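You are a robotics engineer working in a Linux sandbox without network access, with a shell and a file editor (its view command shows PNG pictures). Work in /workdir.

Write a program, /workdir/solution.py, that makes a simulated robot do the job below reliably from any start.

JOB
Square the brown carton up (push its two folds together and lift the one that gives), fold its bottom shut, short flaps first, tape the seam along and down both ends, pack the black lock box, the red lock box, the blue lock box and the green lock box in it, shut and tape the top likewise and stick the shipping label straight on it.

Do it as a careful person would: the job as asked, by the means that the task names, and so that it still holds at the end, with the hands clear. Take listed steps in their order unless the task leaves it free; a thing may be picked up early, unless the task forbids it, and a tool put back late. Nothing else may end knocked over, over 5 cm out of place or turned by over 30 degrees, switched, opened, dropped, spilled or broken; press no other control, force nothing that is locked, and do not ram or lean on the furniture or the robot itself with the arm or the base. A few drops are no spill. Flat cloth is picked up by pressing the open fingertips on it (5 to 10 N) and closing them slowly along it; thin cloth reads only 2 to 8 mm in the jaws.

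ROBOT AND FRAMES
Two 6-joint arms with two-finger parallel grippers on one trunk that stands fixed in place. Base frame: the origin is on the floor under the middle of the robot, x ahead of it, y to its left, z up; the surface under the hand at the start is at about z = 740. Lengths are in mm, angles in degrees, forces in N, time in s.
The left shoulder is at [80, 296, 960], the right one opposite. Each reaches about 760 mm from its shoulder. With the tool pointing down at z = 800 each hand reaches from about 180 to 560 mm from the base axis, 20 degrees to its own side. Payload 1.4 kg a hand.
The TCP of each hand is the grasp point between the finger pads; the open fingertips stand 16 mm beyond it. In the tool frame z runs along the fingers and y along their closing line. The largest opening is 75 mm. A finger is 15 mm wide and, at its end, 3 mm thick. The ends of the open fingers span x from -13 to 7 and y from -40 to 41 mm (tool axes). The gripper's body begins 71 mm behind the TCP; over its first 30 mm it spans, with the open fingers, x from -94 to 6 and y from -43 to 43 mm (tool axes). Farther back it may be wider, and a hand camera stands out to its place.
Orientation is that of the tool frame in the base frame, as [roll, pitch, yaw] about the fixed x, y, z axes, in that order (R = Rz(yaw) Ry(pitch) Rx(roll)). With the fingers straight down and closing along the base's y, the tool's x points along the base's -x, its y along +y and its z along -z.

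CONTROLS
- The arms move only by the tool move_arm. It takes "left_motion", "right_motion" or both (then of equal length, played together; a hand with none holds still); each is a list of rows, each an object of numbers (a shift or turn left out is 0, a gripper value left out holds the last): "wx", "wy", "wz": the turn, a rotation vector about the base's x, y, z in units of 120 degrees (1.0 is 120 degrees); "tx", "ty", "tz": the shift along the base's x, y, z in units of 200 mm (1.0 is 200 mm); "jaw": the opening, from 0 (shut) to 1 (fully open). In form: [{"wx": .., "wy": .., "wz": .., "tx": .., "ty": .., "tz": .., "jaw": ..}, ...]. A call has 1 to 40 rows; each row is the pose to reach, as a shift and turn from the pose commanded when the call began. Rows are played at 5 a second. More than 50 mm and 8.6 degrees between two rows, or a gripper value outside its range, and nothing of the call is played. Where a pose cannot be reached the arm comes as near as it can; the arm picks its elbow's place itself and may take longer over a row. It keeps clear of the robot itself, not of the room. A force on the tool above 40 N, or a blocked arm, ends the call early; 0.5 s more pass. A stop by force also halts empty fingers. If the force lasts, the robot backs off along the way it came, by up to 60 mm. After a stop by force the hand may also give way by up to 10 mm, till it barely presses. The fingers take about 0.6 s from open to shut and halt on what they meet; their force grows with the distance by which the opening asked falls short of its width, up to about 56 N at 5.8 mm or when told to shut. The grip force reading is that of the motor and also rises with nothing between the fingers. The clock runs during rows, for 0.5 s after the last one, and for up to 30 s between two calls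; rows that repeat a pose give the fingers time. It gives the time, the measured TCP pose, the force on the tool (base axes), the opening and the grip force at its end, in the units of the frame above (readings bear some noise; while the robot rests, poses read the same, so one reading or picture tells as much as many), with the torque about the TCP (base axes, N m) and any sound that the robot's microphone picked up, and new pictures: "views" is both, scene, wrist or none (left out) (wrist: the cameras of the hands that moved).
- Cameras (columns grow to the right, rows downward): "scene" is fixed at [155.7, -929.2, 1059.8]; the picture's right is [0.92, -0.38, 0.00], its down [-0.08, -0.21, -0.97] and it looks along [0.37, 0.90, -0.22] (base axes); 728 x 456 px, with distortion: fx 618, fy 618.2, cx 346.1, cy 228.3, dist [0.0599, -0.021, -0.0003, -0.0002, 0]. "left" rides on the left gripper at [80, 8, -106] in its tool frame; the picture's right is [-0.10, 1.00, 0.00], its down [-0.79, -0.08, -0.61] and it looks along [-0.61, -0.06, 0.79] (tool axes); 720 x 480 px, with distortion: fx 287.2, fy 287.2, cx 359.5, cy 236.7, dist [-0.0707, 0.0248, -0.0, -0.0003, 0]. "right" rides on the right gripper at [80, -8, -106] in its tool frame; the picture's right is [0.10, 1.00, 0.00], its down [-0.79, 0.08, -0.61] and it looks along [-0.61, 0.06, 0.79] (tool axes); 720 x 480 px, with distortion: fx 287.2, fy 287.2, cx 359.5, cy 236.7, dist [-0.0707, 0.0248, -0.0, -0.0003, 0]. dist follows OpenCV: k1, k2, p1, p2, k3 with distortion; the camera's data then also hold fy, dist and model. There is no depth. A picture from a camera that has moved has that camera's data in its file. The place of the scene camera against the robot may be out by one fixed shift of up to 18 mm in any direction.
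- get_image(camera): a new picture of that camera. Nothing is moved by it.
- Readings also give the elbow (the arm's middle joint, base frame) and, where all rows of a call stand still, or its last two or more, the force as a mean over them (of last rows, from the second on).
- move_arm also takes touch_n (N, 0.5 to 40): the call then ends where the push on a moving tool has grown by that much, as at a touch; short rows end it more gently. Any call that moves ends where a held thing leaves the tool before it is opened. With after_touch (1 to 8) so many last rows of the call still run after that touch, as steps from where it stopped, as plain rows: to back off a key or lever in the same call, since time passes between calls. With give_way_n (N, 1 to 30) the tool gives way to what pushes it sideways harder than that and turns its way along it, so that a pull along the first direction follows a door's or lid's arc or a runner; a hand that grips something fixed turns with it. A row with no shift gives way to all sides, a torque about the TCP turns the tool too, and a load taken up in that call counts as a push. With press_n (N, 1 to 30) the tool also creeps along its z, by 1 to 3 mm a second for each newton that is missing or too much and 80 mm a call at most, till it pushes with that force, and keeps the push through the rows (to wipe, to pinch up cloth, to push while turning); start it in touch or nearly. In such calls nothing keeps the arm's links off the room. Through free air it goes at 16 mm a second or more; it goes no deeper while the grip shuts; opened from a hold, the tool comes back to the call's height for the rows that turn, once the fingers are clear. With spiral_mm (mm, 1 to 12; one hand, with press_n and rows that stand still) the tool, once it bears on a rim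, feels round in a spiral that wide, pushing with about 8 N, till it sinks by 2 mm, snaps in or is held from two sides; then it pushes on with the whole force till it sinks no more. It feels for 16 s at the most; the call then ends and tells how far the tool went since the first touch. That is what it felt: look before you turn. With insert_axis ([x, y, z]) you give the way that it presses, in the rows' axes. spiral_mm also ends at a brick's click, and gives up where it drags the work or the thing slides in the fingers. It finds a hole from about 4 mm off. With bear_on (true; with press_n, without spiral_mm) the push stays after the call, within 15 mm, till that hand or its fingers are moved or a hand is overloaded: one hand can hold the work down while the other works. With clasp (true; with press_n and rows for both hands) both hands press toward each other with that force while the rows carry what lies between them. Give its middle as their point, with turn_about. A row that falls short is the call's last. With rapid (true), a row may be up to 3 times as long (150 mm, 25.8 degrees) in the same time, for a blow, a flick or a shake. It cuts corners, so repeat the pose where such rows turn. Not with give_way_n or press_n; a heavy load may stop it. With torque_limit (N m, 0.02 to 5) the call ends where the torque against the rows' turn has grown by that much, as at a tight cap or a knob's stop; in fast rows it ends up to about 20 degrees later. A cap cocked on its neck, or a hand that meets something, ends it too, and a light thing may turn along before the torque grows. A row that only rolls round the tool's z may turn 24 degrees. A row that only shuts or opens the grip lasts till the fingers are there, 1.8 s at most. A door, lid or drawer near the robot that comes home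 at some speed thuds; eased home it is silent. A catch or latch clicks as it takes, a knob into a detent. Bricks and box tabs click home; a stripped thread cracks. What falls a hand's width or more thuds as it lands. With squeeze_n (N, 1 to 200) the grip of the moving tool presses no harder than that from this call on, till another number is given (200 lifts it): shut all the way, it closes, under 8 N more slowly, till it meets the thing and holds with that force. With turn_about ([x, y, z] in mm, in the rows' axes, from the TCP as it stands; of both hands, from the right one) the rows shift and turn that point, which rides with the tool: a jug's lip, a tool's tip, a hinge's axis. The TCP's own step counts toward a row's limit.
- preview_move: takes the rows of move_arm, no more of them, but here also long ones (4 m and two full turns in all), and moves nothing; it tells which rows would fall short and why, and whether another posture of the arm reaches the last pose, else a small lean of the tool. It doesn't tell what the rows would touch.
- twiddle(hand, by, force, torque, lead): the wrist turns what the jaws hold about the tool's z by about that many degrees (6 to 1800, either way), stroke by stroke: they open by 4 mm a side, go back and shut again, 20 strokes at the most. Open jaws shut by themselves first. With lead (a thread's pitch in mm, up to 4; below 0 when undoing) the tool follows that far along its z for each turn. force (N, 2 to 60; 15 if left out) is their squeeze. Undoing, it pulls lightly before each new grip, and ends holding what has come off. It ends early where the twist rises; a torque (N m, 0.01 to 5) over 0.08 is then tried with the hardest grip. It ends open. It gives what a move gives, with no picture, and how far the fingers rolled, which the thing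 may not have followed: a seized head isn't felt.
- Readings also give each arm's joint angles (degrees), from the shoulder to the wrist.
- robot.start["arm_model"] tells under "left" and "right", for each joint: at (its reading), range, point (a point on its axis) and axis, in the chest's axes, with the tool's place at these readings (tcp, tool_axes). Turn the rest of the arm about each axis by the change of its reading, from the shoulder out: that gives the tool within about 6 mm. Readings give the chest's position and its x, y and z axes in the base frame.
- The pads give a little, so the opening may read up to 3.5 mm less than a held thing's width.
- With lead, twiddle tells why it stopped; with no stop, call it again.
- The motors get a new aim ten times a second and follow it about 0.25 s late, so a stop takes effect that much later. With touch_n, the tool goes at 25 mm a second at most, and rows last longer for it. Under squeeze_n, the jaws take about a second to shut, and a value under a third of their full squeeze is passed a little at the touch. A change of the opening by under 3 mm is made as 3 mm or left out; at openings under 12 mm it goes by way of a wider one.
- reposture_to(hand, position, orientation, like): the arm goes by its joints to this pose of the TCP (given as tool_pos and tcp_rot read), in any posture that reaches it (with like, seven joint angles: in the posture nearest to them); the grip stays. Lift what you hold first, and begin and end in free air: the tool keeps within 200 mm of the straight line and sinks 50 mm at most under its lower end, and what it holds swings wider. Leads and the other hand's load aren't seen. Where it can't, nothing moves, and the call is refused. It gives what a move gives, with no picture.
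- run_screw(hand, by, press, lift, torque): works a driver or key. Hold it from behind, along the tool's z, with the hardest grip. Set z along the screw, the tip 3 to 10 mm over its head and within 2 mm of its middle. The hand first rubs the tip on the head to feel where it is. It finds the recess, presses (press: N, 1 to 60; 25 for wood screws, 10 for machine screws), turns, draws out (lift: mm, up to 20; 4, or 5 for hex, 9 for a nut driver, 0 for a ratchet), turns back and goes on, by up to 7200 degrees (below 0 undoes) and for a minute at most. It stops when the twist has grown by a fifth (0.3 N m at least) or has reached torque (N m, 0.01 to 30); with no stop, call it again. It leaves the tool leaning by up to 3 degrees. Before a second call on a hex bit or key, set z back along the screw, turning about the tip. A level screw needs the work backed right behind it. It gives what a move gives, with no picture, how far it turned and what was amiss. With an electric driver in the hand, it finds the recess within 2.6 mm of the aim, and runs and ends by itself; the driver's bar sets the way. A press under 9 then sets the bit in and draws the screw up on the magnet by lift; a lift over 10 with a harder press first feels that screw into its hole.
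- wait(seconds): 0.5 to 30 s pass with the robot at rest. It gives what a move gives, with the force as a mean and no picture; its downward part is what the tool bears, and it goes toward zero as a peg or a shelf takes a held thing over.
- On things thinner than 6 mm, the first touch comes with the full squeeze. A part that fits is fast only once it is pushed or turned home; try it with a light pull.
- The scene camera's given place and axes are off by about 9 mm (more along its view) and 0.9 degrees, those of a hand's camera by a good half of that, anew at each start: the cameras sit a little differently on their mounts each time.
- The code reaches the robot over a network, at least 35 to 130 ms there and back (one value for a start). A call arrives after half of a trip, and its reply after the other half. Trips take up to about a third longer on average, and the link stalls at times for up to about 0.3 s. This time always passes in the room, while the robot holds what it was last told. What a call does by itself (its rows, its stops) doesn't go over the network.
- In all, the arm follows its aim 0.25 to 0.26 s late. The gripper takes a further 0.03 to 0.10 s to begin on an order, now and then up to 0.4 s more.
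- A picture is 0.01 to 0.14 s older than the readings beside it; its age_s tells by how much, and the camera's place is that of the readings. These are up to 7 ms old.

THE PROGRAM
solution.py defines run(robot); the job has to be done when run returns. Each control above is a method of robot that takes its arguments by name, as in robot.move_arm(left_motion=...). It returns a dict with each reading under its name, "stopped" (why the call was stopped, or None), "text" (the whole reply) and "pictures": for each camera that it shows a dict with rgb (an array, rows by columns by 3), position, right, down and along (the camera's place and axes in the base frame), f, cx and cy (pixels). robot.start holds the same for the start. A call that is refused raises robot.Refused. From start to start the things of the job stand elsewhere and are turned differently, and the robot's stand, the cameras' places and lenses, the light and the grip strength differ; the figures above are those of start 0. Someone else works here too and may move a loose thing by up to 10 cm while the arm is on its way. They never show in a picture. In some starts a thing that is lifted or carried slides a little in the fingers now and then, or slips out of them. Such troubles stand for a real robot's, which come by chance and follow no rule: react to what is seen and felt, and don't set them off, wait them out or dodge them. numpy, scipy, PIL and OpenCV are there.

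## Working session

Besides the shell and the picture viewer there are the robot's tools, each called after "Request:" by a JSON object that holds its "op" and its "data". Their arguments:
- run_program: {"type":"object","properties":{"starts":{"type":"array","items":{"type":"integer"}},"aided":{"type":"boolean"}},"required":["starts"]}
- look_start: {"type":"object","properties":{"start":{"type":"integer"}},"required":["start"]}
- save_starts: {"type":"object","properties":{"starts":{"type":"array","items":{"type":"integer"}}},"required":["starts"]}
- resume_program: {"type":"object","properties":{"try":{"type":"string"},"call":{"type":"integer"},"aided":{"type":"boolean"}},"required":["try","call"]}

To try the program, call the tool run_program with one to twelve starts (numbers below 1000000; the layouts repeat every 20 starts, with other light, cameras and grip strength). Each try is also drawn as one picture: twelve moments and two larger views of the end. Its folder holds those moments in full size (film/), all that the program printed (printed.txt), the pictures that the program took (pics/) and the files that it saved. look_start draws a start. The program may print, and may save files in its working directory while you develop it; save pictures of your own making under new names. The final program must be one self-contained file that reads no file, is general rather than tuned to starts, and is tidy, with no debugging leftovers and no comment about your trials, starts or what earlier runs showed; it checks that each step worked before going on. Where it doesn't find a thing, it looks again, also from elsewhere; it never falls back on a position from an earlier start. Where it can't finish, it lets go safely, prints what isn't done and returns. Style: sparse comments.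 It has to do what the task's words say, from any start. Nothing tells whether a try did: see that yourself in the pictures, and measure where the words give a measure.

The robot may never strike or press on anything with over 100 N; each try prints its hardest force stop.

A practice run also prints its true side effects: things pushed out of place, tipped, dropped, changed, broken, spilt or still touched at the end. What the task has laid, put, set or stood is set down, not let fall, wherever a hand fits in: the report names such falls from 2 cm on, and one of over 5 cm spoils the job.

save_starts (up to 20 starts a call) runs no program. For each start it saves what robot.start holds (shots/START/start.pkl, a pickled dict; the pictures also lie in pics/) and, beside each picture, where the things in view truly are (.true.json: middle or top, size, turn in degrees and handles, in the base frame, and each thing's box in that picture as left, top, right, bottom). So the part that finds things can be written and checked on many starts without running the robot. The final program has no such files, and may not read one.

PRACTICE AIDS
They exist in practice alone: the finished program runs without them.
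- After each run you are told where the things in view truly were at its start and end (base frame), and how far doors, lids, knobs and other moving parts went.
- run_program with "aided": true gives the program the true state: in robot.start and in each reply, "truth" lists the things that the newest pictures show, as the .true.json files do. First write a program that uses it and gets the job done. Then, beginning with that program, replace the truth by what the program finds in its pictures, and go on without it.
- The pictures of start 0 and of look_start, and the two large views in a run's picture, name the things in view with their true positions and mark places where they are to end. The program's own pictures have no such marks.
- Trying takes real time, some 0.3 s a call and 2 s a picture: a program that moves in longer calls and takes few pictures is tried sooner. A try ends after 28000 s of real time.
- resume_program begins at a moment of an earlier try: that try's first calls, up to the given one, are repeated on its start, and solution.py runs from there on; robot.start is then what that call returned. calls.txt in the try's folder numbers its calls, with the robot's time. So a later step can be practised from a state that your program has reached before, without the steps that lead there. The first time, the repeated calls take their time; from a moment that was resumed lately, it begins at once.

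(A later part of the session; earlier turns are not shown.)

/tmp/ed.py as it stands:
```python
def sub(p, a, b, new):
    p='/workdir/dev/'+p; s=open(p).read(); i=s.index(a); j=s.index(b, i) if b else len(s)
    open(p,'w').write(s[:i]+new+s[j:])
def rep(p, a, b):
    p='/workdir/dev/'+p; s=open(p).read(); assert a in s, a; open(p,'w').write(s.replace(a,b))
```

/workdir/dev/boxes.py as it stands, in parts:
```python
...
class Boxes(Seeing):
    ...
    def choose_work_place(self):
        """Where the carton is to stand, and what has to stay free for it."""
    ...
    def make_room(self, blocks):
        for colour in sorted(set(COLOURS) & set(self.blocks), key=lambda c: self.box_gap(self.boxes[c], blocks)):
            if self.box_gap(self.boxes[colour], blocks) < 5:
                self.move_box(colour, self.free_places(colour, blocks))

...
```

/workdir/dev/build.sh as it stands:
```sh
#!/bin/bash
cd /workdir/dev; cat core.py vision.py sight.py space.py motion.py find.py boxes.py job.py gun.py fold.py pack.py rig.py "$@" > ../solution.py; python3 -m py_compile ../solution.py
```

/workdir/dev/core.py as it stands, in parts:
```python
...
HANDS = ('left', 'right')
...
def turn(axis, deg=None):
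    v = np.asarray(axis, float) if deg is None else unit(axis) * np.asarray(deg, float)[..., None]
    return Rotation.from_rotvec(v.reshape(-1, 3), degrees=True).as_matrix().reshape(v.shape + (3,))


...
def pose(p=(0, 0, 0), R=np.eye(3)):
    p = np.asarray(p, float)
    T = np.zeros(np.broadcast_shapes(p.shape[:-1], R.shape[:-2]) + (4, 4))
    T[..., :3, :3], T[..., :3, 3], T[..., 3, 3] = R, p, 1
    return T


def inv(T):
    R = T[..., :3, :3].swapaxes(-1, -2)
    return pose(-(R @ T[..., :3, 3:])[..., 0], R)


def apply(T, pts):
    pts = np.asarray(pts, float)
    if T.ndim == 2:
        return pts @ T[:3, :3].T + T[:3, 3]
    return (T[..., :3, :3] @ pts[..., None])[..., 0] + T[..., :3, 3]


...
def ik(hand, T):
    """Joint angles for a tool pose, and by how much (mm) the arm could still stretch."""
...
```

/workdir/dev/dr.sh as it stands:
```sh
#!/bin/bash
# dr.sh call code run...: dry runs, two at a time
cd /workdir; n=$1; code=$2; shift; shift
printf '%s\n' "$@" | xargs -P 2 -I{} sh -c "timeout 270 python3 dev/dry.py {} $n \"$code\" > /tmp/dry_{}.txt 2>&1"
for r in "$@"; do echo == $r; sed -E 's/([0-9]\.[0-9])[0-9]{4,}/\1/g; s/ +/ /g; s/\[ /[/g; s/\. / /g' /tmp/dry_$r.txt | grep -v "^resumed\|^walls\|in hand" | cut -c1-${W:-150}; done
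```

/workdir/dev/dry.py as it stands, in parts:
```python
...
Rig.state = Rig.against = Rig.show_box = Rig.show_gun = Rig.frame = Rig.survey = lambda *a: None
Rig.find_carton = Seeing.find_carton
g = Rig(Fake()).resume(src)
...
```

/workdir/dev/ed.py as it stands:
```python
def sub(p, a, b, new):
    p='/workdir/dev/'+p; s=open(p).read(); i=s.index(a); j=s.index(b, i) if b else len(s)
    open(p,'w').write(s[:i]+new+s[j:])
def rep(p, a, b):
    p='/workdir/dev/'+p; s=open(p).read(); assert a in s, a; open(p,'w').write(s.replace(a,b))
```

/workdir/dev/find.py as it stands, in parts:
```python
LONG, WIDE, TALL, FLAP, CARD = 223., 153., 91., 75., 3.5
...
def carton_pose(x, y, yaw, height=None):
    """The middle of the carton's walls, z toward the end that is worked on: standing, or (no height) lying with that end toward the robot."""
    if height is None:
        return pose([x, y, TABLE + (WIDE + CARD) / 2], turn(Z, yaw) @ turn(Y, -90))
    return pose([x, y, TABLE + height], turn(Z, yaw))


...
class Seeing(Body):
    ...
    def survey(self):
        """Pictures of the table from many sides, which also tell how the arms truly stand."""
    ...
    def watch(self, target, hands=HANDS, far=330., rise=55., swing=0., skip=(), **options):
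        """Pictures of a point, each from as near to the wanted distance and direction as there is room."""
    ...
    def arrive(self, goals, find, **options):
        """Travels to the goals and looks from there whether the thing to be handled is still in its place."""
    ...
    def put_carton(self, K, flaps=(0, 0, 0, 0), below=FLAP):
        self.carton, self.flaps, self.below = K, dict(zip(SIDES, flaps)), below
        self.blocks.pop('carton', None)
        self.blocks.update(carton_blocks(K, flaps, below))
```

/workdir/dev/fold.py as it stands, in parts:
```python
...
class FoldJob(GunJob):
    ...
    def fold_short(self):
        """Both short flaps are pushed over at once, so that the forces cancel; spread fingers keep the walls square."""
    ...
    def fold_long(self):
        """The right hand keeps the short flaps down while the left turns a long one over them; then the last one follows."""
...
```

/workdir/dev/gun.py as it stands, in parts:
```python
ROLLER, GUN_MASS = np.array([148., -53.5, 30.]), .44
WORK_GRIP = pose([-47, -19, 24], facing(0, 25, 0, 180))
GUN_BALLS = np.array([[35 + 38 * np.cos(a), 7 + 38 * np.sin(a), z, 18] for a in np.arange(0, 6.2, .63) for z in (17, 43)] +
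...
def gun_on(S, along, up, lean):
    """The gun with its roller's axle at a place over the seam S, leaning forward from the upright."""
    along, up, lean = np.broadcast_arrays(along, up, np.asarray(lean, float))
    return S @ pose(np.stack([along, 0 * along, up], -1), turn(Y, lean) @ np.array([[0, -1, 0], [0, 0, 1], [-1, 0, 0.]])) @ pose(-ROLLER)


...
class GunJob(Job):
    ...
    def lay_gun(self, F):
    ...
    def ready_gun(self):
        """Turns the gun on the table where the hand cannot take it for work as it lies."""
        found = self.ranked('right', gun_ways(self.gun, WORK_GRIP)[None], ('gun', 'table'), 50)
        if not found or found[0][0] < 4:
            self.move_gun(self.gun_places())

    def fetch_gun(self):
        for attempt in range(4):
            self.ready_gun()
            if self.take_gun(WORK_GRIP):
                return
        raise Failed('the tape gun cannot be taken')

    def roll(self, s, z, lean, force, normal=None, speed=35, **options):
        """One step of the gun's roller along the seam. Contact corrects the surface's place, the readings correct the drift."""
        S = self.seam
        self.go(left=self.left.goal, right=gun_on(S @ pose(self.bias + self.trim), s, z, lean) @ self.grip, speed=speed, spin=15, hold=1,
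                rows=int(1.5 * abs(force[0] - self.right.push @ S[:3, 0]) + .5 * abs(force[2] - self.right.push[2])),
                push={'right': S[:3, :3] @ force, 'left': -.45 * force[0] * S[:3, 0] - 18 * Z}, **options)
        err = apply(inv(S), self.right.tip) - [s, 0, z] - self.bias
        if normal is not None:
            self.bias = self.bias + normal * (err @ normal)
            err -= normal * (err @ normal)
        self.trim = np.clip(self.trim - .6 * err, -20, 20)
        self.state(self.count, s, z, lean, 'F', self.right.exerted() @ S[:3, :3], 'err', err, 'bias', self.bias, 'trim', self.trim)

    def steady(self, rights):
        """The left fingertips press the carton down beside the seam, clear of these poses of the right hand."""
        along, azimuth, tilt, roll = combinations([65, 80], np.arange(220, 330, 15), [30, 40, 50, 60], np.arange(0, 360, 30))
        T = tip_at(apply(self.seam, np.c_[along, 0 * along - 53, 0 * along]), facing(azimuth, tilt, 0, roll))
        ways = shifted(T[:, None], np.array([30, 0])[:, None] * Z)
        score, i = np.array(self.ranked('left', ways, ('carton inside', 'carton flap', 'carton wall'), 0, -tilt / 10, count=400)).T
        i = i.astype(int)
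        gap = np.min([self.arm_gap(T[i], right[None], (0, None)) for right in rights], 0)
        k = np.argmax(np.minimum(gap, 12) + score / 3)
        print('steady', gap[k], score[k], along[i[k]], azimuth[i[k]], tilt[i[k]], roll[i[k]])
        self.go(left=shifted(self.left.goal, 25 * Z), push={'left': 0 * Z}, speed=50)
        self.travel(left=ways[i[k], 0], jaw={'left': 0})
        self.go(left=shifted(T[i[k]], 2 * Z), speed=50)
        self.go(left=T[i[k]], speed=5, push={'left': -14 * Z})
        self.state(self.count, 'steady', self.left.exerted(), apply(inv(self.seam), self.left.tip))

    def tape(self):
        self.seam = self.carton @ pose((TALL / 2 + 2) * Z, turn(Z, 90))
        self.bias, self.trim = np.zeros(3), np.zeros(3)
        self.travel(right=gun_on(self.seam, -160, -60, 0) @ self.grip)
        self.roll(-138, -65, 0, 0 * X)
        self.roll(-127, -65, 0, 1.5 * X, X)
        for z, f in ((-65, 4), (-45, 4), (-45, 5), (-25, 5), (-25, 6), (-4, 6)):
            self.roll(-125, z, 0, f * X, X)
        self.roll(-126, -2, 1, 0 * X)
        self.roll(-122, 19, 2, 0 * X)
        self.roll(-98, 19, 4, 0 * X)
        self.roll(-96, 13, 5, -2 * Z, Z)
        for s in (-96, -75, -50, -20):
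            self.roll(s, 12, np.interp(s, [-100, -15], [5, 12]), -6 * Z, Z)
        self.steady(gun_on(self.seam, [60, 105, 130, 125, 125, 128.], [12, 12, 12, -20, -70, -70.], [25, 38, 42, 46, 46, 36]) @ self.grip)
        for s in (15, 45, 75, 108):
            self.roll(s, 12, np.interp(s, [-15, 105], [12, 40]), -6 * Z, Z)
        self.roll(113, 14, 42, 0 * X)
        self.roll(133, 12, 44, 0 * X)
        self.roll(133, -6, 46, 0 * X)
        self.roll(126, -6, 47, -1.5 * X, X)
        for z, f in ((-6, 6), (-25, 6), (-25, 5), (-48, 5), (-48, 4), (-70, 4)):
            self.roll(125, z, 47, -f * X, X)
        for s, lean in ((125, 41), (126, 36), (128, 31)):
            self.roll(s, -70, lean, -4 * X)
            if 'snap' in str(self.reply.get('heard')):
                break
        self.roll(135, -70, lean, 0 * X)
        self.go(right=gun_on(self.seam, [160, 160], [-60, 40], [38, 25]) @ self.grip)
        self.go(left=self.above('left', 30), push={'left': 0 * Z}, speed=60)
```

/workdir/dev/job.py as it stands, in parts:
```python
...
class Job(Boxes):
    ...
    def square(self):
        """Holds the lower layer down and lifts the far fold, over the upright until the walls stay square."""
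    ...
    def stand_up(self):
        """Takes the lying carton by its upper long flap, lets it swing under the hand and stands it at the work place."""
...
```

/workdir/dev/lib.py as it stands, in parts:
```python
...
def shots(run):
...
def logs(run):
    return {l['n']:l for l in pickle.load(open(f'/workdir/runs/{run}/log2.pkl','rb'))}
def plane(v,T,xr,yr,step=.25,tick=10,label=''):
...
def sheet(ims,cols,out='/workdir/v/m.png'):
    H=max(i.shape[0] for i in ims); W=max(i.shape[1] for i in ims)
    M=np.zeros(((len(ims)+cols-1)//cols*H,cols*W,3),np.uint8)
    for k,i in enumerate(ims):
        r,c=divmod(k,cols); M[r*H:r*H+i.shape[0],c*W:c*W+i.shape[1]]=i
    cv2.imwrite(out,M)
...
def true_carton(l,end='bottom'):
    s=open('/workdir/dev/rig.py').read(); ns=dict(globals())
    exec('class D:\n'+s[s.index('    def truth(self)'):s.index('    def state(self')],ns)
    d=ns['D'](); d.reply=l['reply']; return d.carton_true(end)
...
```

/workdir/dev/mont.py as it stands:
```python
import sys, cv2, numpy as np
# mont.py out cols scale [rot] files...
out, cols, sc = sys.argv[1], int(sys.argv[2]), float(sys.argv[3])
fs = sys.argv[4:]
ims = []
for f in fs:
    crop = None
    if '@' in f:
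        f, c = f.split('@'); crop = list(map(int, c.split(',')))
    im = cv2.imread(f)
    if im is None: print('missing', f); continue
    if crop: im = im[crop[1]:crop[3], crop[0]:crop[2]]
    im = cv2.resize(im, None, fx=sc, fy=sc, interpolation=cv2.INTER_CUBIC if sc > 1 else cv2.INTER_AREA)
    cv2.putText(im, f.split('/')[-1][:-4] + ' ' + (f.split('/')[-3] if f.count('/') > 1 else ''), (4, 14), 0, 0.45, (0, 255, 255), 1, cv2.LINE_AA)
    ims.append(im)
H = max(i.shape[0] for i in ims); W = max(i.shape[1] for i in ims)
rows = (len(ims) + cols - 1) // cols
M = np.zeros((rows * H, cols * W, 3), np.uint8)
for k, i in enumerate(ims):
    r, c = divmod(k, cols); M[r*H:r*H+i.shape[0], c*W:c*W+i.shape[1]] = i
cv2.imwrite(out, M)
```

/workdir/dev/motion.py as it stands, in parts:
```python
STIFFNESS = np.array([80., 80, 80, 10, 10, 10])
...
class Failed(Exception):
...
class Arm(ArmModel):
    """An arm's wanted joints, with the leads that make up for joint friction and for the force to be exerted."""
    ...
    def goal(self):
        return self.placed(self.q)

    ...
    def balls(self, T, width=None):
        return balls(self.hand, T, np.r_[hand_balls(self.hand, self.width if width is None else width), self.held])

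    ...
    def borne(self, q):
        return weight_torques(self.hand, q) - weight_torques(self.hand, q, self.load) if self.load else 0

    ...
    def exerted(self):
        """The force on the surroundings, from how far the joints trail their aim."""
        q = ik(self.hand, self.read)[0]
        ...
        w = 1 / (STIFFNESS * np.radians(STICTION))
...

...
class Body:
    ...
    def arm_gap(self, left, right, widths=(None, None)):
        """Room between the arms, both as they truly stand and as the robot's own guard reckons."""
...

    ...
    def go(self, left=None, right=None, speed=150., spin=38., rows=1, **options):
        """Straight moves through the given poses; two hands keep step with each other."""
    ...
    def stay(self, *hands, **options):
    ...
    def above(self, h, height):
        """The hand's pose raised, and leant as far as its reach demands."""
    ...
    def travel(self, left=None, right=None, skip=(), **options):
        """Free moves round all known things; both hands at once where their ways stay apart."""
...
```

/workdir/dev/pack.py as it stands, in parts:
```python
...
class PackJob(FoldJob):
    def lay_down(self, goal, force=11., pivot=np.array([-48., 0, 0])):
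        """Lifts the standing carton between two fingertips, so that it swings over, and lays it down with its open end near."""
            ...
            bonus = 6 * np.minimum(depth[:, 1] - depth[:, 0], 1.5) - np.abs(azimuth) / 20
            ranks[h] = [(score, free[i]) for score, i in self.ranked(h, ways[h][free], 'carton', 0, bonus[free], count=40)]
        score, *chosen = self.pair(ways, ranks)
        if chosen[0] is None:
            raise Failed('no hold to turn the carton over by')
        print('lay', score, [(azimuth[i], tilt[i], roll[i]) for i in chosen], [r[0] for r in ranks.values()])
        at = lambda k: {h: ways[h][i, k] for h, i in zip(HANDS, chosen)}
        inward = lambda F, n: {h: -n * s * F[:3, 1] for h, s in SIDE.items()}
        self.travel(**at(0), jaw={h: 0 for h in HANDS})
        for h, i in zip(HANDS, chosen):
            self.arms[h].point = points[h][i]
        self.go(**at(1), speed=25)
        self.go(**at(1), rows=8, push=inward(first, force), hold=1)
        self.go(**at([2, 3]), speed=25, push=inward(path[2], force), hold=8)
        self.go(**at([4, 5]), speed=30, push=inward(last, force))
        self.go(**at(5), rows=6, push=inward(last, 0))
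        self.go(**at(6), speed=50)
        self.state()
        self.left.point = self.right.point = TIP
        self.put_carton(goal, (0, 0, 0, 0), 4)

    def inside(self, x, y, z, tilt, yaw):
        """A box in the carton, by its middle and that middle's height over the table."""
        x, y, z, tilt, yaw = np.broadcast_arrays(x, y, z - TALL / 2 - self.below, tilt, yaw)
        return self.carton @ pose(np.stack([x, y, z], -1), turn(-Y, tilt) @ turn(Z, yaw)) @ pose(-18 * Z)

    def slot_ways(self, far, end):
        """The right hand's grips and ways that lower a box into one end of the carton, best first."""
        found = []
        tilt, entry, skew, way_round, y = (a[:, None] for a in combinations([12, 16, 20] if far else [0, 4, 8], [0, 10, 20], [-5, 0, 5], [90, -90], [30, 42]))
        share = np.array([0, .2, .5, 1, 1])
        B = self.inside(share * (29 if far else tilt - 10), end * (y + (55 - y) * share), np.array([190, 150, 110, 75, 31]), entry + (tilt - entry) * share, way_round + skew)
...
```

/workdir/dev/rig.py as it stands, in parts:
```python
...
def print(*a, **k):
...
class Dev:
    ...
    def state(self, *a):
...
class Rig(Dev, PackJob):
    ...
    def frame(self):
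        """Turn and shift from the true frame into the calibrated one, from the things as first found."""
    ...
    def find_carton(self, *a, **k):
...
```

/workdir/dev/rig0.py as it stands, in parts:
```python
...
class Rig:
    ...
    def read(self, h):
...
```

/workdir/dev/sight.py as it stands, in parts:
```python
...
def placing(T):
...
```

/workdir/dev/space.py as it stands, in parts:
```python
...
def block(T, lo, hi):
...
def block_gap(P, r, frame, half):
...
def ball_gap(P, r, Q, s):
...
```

View /workdir/v/m.png

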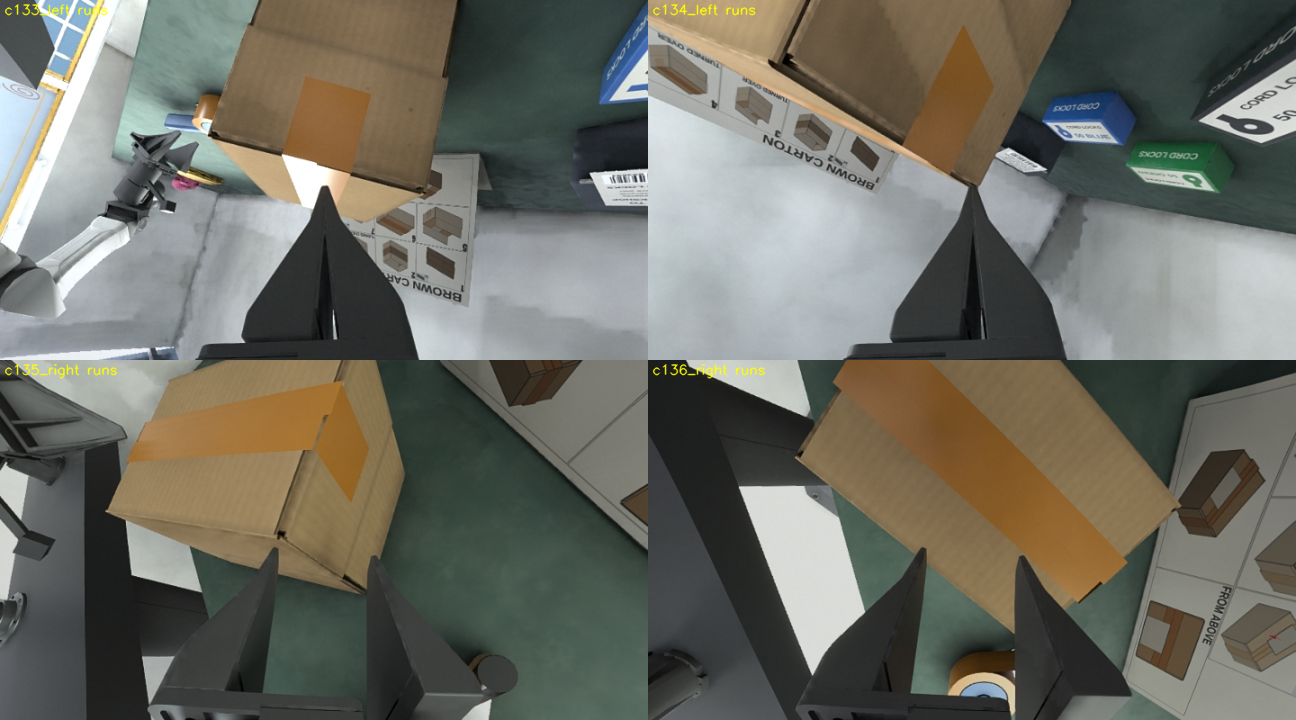

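```bash
cd /workdir; grep -l snap runs/*/out.txt; for f in $(grep -l snap runs/*/out.txt); do echo $f; grep -B7 -A2 snap $f | grep -v "^#.*left.*xxx" | sed -E 's/ +/ /g; s/\| left[^|]*//; s/K \[.*//' | cut -c1-170; done | head -70
```

```text
runs/051_start0/out.txt
runs/052_start0/out.txt
runs/055_start0/out.txt
runs/051_start0/out.txt
 110 135 -10 46 F [-0.8 -1. -0.4] err [1.4 0.5 1. ] bias [5.8 0. 6.6] trim [-1.4 0.3 -1.3] 
 111 125 -10 46 F [-1.1 -0.1 -0. ] err [ 0. 0.5 -2.9] bias [4.9 0. 6.6] trim [-1.4 0. 0.4] 
 112 125 -25 46 F [-1.3 -0.1 -0.3] err [ 0. -1.7 3.5] bias [4.9 0. 6.6] trim [-1.4 1. -1.7] 
 113 125 -25 46 F [-1.5 1.3 -0. ] err [ 0. -2.9 0.1] bias [4.8 0. 6.6] trim [-1.4 2.8 -1.8] 
 114 125 -40 46 F [-1.8 1.1 -0.2] err [ 0. -1.9 2. ] bias [5.5 0. 6.6] trim [-1.4 3.9 -3. ] 
 115 125 -40 46 F [-2.9 1.1 -0.5] err [ 0. -0.6 1.2] bias [5.4 0. 6.6] trim [-1.4 4.3 -3.7] 
 116 125 -55 46 F [-3.2 0.4 -0.5] err [0. 1. 0.3] bias [5.5 0. 6.6] trim [-1.4 3.7 -3.9] 
#117 t=268.7 (402) | l [434.2 -57.2 920.7] err [-0.4 -1.2 12.8] F [ 0.4 -0.6 -15.9] w 0.0 | r [351.9 -35.8 857.1] err [1.3 1.1 1.4] F [ 2.3 -2.8 -1.5] w 21.8 heard: snap
 117 126 -55 38 F [-3.6 -0.2 -1.5] err [-1.2 2. -2.4] bias [5.5 0. 6.6] trim [-0.6 2.5 -2.4] 
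 118 129 -55 31 F [-3.2 -0.3 -0.9] err [-1.5 1.6 -0.5] bias [5.5 0. 6.6] trim [ 0.3 1.5 -2.1] 
runs/052_start0/out.txt
 97 -106 12 5.0 F [ 1.2 -0.5 -2.6] err [-13.8 17.7 0. ] bias [ 15.8 0. -22. ] trim [ 5.1 -15.8 3.8] 
 98 -80 12 6.647058823529411 F [ 3.8 -0.3 -0.4] err [-39.2 12.1 0. ] bias [ 15.8 0. -43.5] trim [ 20. -20. 3.8] 
#99 t=235.4 (153) | l [390. -78.7 912.3] err [ 3.3 -3.2 3.2] F [ -2.1 2.9 -16.9] w 39.9 | r [ 471.1 -218.3 863.4] err [ 16.3 -78.6 -16.9] F [-3.4 5.4 -0.5] w 21.8 heard: 
 99 -50 12 9.117647058823529 F [ 6.4 -0.4 -0.5] err [-53.1 13. 0. ] bias [ 15.8 0. -56.6] trim [ 20. -20. 3.8] 
 100 -20 12 11.588235294117647 F [ 6.7 -0.1 -2. ] err [-60.4 7.4 0. ] bias [ 15.8 0. -57.3] trim [ 20. -20. 3.8] 
steady 8.506719143564048 9.0 65 250 60 180
 104 steady [ 0.8 -1.5 -16.3] [ 64.7 -52.5 13. ] 
#105 t=250.2 (201) | l [434.5 -57.1 922.2] err [-0.5 -0.8 14.2] F [ 0.5 -1.1 -20.5] w 0.0 | r [ 409.9 -151.6 846.8] err [ -6.8 -64.4 -19.7] F [-2.8 3.7 -0.6] w 21.8 heard
 105 15 12 19.0 F [ 4.6 0.1 -0.6] err [-28.1 23.4 0. ] bias [ 15.8 0. -73.2] trim [ 20. -20. 3.8] 
 106 45 12 26.0 F [10.2 1.6 0.5] err [-65.7 27.9 0. ] bias [ 15.8 0. -67.4] trim [ 20. -20. 3.8] 
runs/055_start0/out.txt
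 118 125 -48 47 F [-5.4 0.6 -0.6] err [ 0. 0.7 -0.3] bias [ 2.1 0. -24.2] trim [-2.8 4. -2.2] 
 119 125 -48 47 F [-4.6 -0.2 -0.2] err [ 0. 3. -4.1] bias [ 2.1 0. -24.2] trim [-2.8 2.2 0.2] 
 120 125 -70 47 F [-4.7 -0.6 -0.5] err [0. 0.6 3.4] bias [ 1.9 0. -24.2] trim [-2.8 1.8 -1.8] 
 121 125 -70 41 F [-6.3 -1.4 -3.7] err [ 3.9 -5. 8. ] bias [ 1.9 0. -24.2] trim [-5.2 4.9 -6.6] 
 122 126 -70 36 F [-7.8 -2.8 -7. ] err [ 8.4 -9.7 11.5] bias [ 1.9 0. -24.2] trim [-10.2 10.7 -13.5] 
 123 128 -70 31 F [-8.4 -3.7 -9.6] err [ 12.7 -16.8 15.6] bias [ 1.9 0. -24.2] trim [-17.8 20. -20. ] 
 124 135 -70 31 F [-3.7 -1.5 -6.5] err [ 17.1 -14.6 5. ] bias [ 1.9 0. -24.2] trim [-20. 20. -20.] 
#125 t=282.3 (195) | l [434.7 -57.4 921.2] err [ 0.2 -1.3 13.4] F [ 0.3 -0.5 -19.9] w 0.0 | r [338.8 -7.3 946.8] err [ 2.4 3.3 -1.2] F [-1.2 -0.3 1. ] w 21.8 heard: snap
```

```bash
cd /workdir/dev; cat > chk.py <<'E'
exec(open('/workdir/dev/lib.py').read())
L=logs('055_start0')
for n in range(118,126):
    l=L[n]; a=Arm('right',np.eye(4)); a.__dict__.update(l['arms']['right']); b=Arm('left',np.eye(4)); b.__dict__.update(l['arms']['left'])
    q=ik('right',a.read)[0]; K=true_carton(l)
    P,r=a.balls(a.now); g=np.array([block_gap(P[i:i+1],r[i:i+1],*block(K,[-78,-113,-120],[78,113,47])) for i in range(len(r))]); g[-9:]=99
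    Q,s=b.balls(b.now)
    print(n,q,STIFFNESS*np.radians(ik('right',a.aim)[0]-q-a.lead)-a.borne(q),'carton gap',g.min().round(1),g.argmin(),len(g),'left',ball_gap(P,r,Q,s).round(1))
E
python3 chk.py
```

```text
118 [ 73.8  12.6 118.1  -5.8 145.3 -27.7] [-2.1  0.7  0.9  1.   0.9 -0.8] carton gap 16.6 94 126 left 53.5
119 [ 73.8  13.  117.9  -5.1 145.2 -27. ] [-1.8  0.1  0.8  0.7  0.7 -0.7] carton gap 14.4 93 126 left 54.4
120 [ 73.7  15.  119.4  -8.9 145.  -27.3] [-1.7  0.8  1.5  0.6  0.7 -0.7] carton gap 8.4 93 126 left 51.9
121 [ 71.   10.1 120.8  -7.  139.6 -24.9] [-2.7  0.8  2.2  0.7  0.8 -0.5] carton gap 7.3 93 126 left 44.2
122 [ 68.5   5.4 123.2  -7.2 135.1 -22.1] [-3.4  1.6  2.6  0.9  0.8 -0.5] carton gap 6.9 93 126 left 39.2
123 [ 65.2   0.3 126.5  -9.  129.7 -19. ] [-3.7  2.5  3.1  1.3  0.9 -0.6] carton gap 5.2 94 126 left 33.7
124 [ 65.5  -0.2 129.2 -11.8 128.6 -15.6] [-1.7  1.4  2.4  0.9  0.2 -0.2] carton gap 2.8 96 126 left 40.3
125 [ 63.9   0.1  92.9  31.4 126.9 -10.7] [ 0.1 -0.3 -0.4  0.2 -0.  -0. ] carton gap 99.0 117 126 left 54.8
```

```bash
cd /workdir/dev; ls ../runs/051_start0/*.png ../runs/051_start0/film; cat > chk.py <<'E'
exec(open('/workdir/dev/lib.py').read())
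ims=[]
for run,ns in (('055_start0',((133,'l',1),(135,'r',-1))),):
    S=shots(run); L=logs(run)
    for n,h,e in ns:
        K=true_carton(L[n]); 
        if K[0,0]<0: K=K@pose(R=turn(Z,180))
        T=K@pose([0,e*113,47.5],np.c_[X,Z,-Y])
        ims.append(plane(S[n,h],T,(-90,90),(-120,20),.33,label=f'{n}'))
sheet(ims,2)
E
python3 chk.py
```

```text
../runs/051_start0/c071_scene.png
../runs/051_start0/c116_left.png
../runs/051_start0/c116_right.png
../runs/051_start0/c116_scene.png
../runs/051_start0/c117_left.png
../runs/051_start0/c117_right.png
../runs/051_start0/c117_scene.png
../runs/051_start0/c118_left.png
../runs/051_start0/c118_right.png
../runs/051_start0/c118_scene.png
../runs/051_start0/c119_left.png
../runs/051_start0/c119_right.png
../runs/051_start0/c119_scene.png
../runs/051_start0/c120_left.png
../runs/051_start0/c120_right.png
../runs/051_start0/c120_scene.png
../runs/051_start0/c122_left.png
../runs/051_start0/film.png

../runs/051_start0/film:
00_81s.png
01_93s.png
02_119s.png
03_134s.png
04_149s.png
05_167s.png
06_191s.png
07_216s.png
08_244s.png
09_267s.png
10_272s.png
11_282s.png
```

View /workdir/v/m.png

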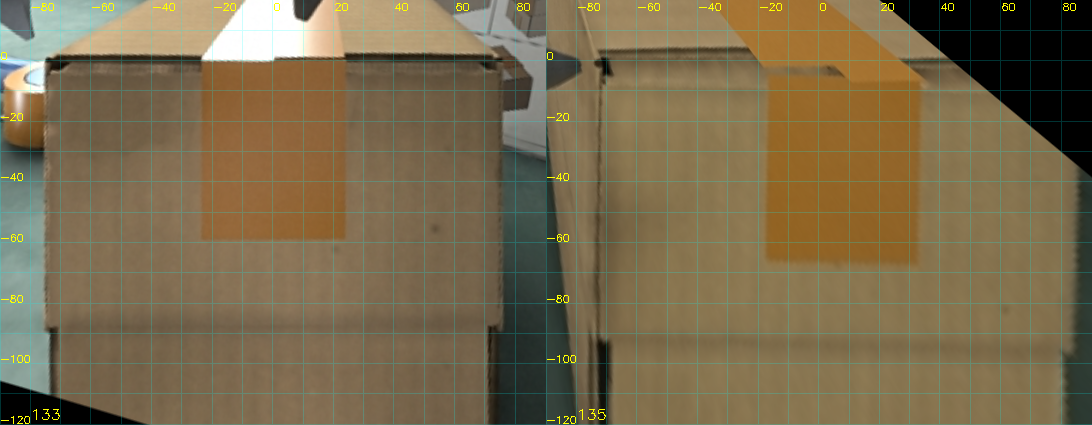

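```bash
cd /workdir/dev; r=../runs/051_start0; python3 mont.py ../v/m.png 3 0.65 $r/c116_right.png@0,0,720,400 $r/c117_right.png@0,0,720,400 $r/c120_right.png@0,0,720,400 $r/c119_left.png@0,0,720,400 $r/c120_left.png@0,0,720,400 $r/c122_left.png@0,0,720,400; tail -12 $r/out.txt | sed -E 's/ +/ /g; s/\| l [^|]*//; s/K \[.*//' | cut -c1-150
```

```text
 110 135 -10 46 F [-0.8 -1. -0.4] err [1.4 0.5 1. ] bias [5.8 0. 6.6] trim [-1.4 0.3 -1.3] 
 111 125 -10 46 F [-1.1 -0.1 -0. ] err [ 0. 0.5 -2.9] bias [4.9 0. 6.6] trim [-1.4 0. 0.4] 
 112 125 -25 46 F [-1.3 -0.1 -0.3] err [ 0. -1.7 3.5] bias [4.9 0. 6.6] trim [-1.4 1. -1.7] 
 113 125 -25 46 F [-1.5 1.3 -0. ] err [ 0. -2.9 0.1] bias [4.8 0. 6.6] trim [-1.4 2.8 -1.8] 
 114 125 -40 46 F [-1.8 1.1 -0.2] err [ 0. -1.9 2. ] bias [5.5 0. 6.6] trim [-1.4 3.9 -3. ] 
 115 125 -40 46 F [-2.9 1.1 -0.5] err [ 0. -0.6 1.2] bias [5.4 0. 6.6] trim [-1.4 4.3 -3.7] 
 116 125 -55 46 F [-3.2 0.4 -0.5] err [0. 1. 0.3] bias [5.5 0. 6.6] trim [-1.4 3.7 -3.9] 
#117 t=268.7 (402) | r [351.9 -35.8 857.1] err [1.3 1.1 1.4] F [ 2.3 -2.8 -1.5] w 21.8 heard: snap
 117 126 -55 38 F [-3.6 -0.2 -1.5] err [-1.2 2. -2.4] bias [5.5 0. 6.6] trim [-0.6 2.5 -2.4] 
 118 129 -55 31 F [-3.2 -0.3 -0.9] err [-1.5 1.6 -0.5] bias [5.5 0. 6.6] trim [ 0.3 1.5 -2.1] 
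 119 132 -55 24 F [-4. -1.6 -4. ] err [-2.2 -2.7 5.8] bias [5.5 0. 6.6] trim [ 1.6 3.1 -5.6] 
 120 160 -55 30 F [ 0.3 -0.2 -0.1] err [-2.6 4.5 -4. ] bias [5.5 0. 6.6] trim [ 3.2 0.3 -3.2] 
```

View /workdir/v/m.png

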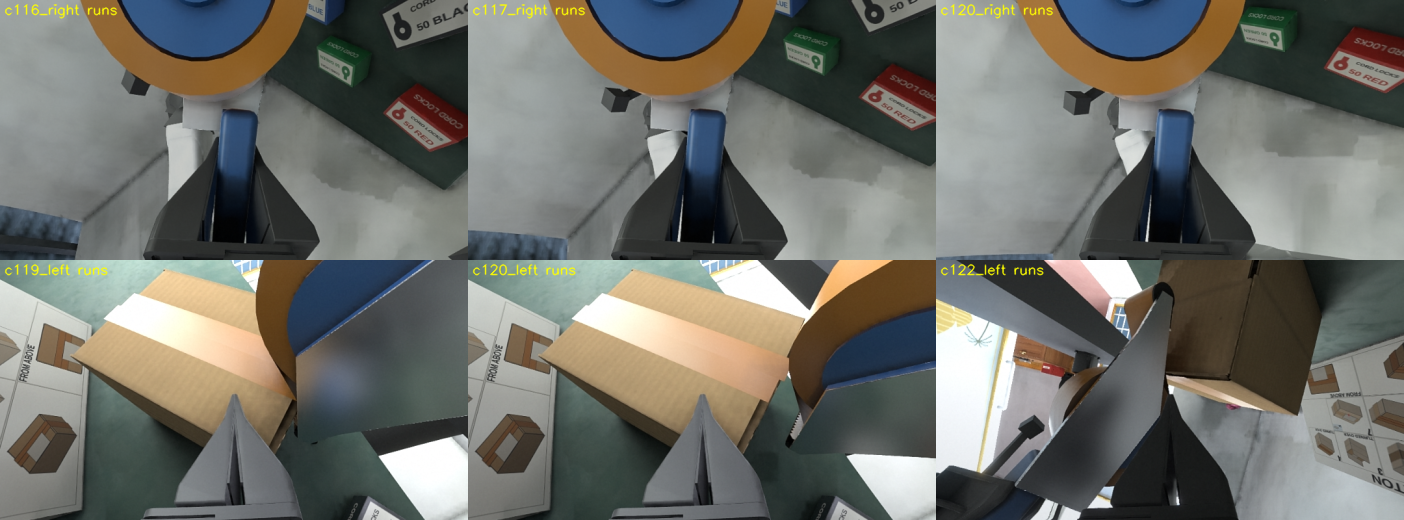

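```bash
cd /workdir/dev; cat > p1.py <<'E'
from ed import *
sub('gun.py','''    def roll(''','''    def steady(''','''    def roll(self, s, z, lean, force, give=0., speed=35, **options):
        """One step of the gun's roller round the carton. Contact shifts the surface's place by up to give, the readings correct the drift."""
        S, force = self.seam, np.asarray(force, float)
        change = np.abs(force - self.right.push @ S[:3, :3]) @ [1, 0, .5]
        self.go(left=self.left.goal, right=gun_on(S @ pose(self.bias + self.trim), s, z, lean) @ self.grip, speed=speed, spin=15, hold=1,
                rows=int(change), push={'right': S[:3, :3] @ force, 'left': -.45 * force[0] * S[:3, 0] - 18 * Z}, **options)
        err = apply(inv(S), self.right.tip) - [s, 0, z] - self.bias
        self.bias = np.clip(self.bias + np.clip(err, -give, give) * (force != 0), -10, 10)
        self.trim = np.clip(self.trim - .6 * err * (force == 0), -12, 12)
        self.state(self.count, s, z, round(lean), 'F', self.right.exerted() @ S[:3, :3], 'err', err, 'bias', self.bias, 'trim', self.trim)
        return 'snap' in str(self.reply.get('heard'))

''')
sub('gun.py','''    def tape(self):''',None,'''    def tape(self):
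        """Up one end, along the seam and down the other end, where leaning back brings the blade onto the tape."""
        self.seam = self.carton @ pose((TALL / 2 + 2) * Z, turn(Z, 90))
        self.bias, self.trim = np.zeros(3), np.zeros(3)
        self.travel(right=gun_on(self.seam, -160, -55, 0) @ self.grip)
        self.roll(-138, -TAPE_DEPTH, 0, 0 * X)
        self.roll(-127, -TAPE_DEPTH, 0, 1.5 * X, 8)
        for z, give in ((-TAPE_DEPTH, 3), (-45, 1), (-25, 1), (-4, 0)):
            self.roll(-125, z, 0, 5.5 * X, give)
        self.roll(-126, -2, 1, 0 * X)
        self.roll(-122, 19, 2, 0 * X)
        self.roll(-100, 19, 4, 0 * X)
        self.roll(-98, 13, 5, -2 * Z, 8)
        stops = np.array([-98, -75, -50, -35, -20, 10, 40, 70, 96])
        leans = np.interp(stops, [-100, -20, 100], [5, 10, 39])
        gaps = self.arm_gap(self.left.goal[None], gun_on(self.seam, stops, 12, leans) @ self.grip)
        print('gaps', gaps)
        for k, (s, lean) in enumerate(zip(stops, leans)):
            if k == np.clip(np.argmax(gaps < 8), 3, 5):
                self.steady(gun_on(self.seam, [60, 105, 130, 125, 125, 128.], [12, 12, 12, -20, -62, -62.], [30, 40, 44, 47, 47, 36]) @ self.grip)
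            self.roll(s, 12, lean, -6 * Z, 2)
        self.roll(108, 17, 42, 0 * X)
        self.roll(133, 14, 44, 0 * X)
        self.bias[0] = 0
        self.roll(135, -8, 46, 0 * X)
        self.roll(126, -8, 47, -1.5 * X, 8)
        for z in (-8, -25, -45, -TAPE_DEPTH):
            self.roll(125, z, 47, -6 * X, 2)
        for s, lean in ((125, 41), (126, 36), (128, 31)):
            if self.roll(s, -TAPE_DEPTH, lean, -5 * X):
                break
        self.roll(135, -TAPE_DEPTH, lean, 0 * X)
        self.go(right=gun_on(self.seam, [160, 160], [-55, 40], [38, 25]) @ self.grip)
        self.go(left=self.above('left', 30), push={'left': 0 * Z}, speed=60)
''')
rep('gun.py','WORK_GRIP = ','TAPE_DEPTH = 65\nWORK_GRIP = ')
E
python3 p1.py; cat > e42.py <<'E'


SRC = (None, None)


def main(g):
    g.quiet = True
    g.survey()
    g.frame()
    g.stay('left', 'right')
    g.choose_work_place()
    g.square()
    g.stand_up()
    g.ready_gun()
    g.fold_short()
    g.fold_long()
    F = g.gun
    g.fetch_gun()
    g.tape()
    g.lay_gun(F)
    g.find_carton()
    for s in (1, -1):
        g.watch(apply(g.carton, [0, 111 * s, 0]), ('left' if s > 0 else 'right',), 250, 35)
    print('CPU', time.process_time())
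E
./build.sh e42.py; sed -i "s/^Rig.find_carton = Seeing.find_carton/Rig.find_carton = Seeing.find_carton; Shape.stays = lambda *a: True/" dry.py; N=2600 ./dr.sh 16 "main(g)" 065_start0 065_start16
```

```text
== 065_start0
work [425 -135 39.] 100.0 54.9
square [418.8 -92.2 -18.4] [(15.575, 33)] [(15.0, 136)] 49.825
stand left (4.0, 0, -45, 90, -20)
 swept {'feeder': 121, 'black': 30, 'blue': 77, 'green': 184, 'red': 196, 'gun roll': 85, 'gun hand': 153, 'gun head': 175}
move gun [460 -440 60.] -70 0 0 30.0
short 31.6 [30 0 180 0.] [10 30 300 0.5]
38.3 0 [1 80 80 90] [-20 -90 -10 -10]
last 35.3 [50 -90 40] [30 0 240 0.] 0
gaps [110.2 90.7 67.4 52.2 37.2 -11.9 -63.7 -72.6 -73.9]
steady 13.1 10.0 65 250 50 180
CPU 21.9
 end 363.2 22
== 065_start16
work [425 -135 39.] 100.0 108.0
move blue right 26.0 0 [610 165 60.]
square [282.2 -118.5 6.7] [] [(9.25, 120)] -999
square [475.3 -78.1 -3.3] [(15.575, 33)] [(13.3, 113)] 48.2
clear []
slide [475.3 -78.1 -3.3] right 15.0 0 -90 0 -75
square [475.3 -78.1 -3.3] [(15.575, 33)] [(13.3, 113)] 48.2
stand left (7.8, 0, -45, 90, -20)
 swept {'feeder': 140, 'green': 27, 'black': 41, 'red': 200, 'gun roll': 103, 'gun hand': 200, 'gun head': 183, 'blue': 96}
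short 31.0 [40 0 180 0.] [20 30 300 0.5]
43.7 0 [1 90 80 90] [-10 -90 -10 -10]
last 33.8 [55 -90 40] [30 -15 210 0.] 0
gaps [114.1 90.1 63.9 47.4 31 -6 -55.1 -64.9 -68.8]
steady 12.3 10.0 80 265 50 300
CPU 22.8
 end 389.2 23
```

```bash
cd /workdir/dev; cat > p1.py <<'E'
from ed import *
rep('pack.py','''        self.travel(**at(0), jaw={h: 0 for h in HANDS})
        for h, i in''','''        if not self.arrive(at(0), self.find_carton, jaw={h: 0 for h in HANDS}):
            return
        for h, i in''')
rep('pack.py','''        self.put_carton(goal, (0, 0, 0, 0), 4)
''','''        self.put_carton(goal, (0, 0, 0, 0), 4)
        self.end = 'top'
        self.find_carton()

    def turn_over(self):
        for attempt in range(4):
            self.make_room([self.zone])
            self.lay_down(carton_pose(*placing(self.work @ pose(36 * X))))
            if self.carton[2, 2] < .5:
                return self.stand_up()
        raise Failed('the carton cannot be turned over')
''')
rep('e42.py',"    print('CPU'","    g.turn_over()\n    print('CPU'")
E
python3 p1.py; ./build.sh e42.py; N=500 ./dr.sh 16 "main(g)" 065_start0 065_start8
```

```text
== 065_start0
80 0.] [10 30 300 0.5]
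38.3 0 [1 80 80 90] [-20 -90 -10 -10]
last 35.3 [50 -90 40] [30 0 240 0.] 0
gaps [110.2 90.7 67.4 52.2 37.2 -11.9 -63.7 -72.6 -73.9]
steady 13.1 10.0 65 250 50 180
lay 65.75 [(0, 58, 60), (-45, 51, 195)] [(24.0, 580), (21.75, 205)]
stand left (7.8, 0, -45, 90, -20)
 swept {'feeder': 194, 'black': 111, 'blue': 98, 'green': 198, 'red': 244, 'gun roll': 57, 'gun hand': 160, 'gun head': 109}
CPU 29.2
 end 409.8 29
== 065_start8
 0.] [20 30 300 0.5]
44.6 0 [1 80 80 90] [-10 -90 -10 -10]
last 34.8 [55 -90 40] [30 0 240 0.5] 0
gaps [109.7 86.9 62.2 47.3 32.6 -7.1 -49.6 -78.1 -73.3]
steady 12.8 10.0 80 265 50 300
lay 65.75 [(0, 58, 45), (-45, 58, 195)] [(24.0, 579), (21.75, 229)]
stand left (3.8, 0, -45, 90, -20)
 swept {'feeder': 114, 'green': 183, 'red': 152, 'black': 34, 'blue': 95, 'gun roll': 159, 'gun hand': 265, 'gun head': 218}
CPU 29.8
 end 441.3 30
```

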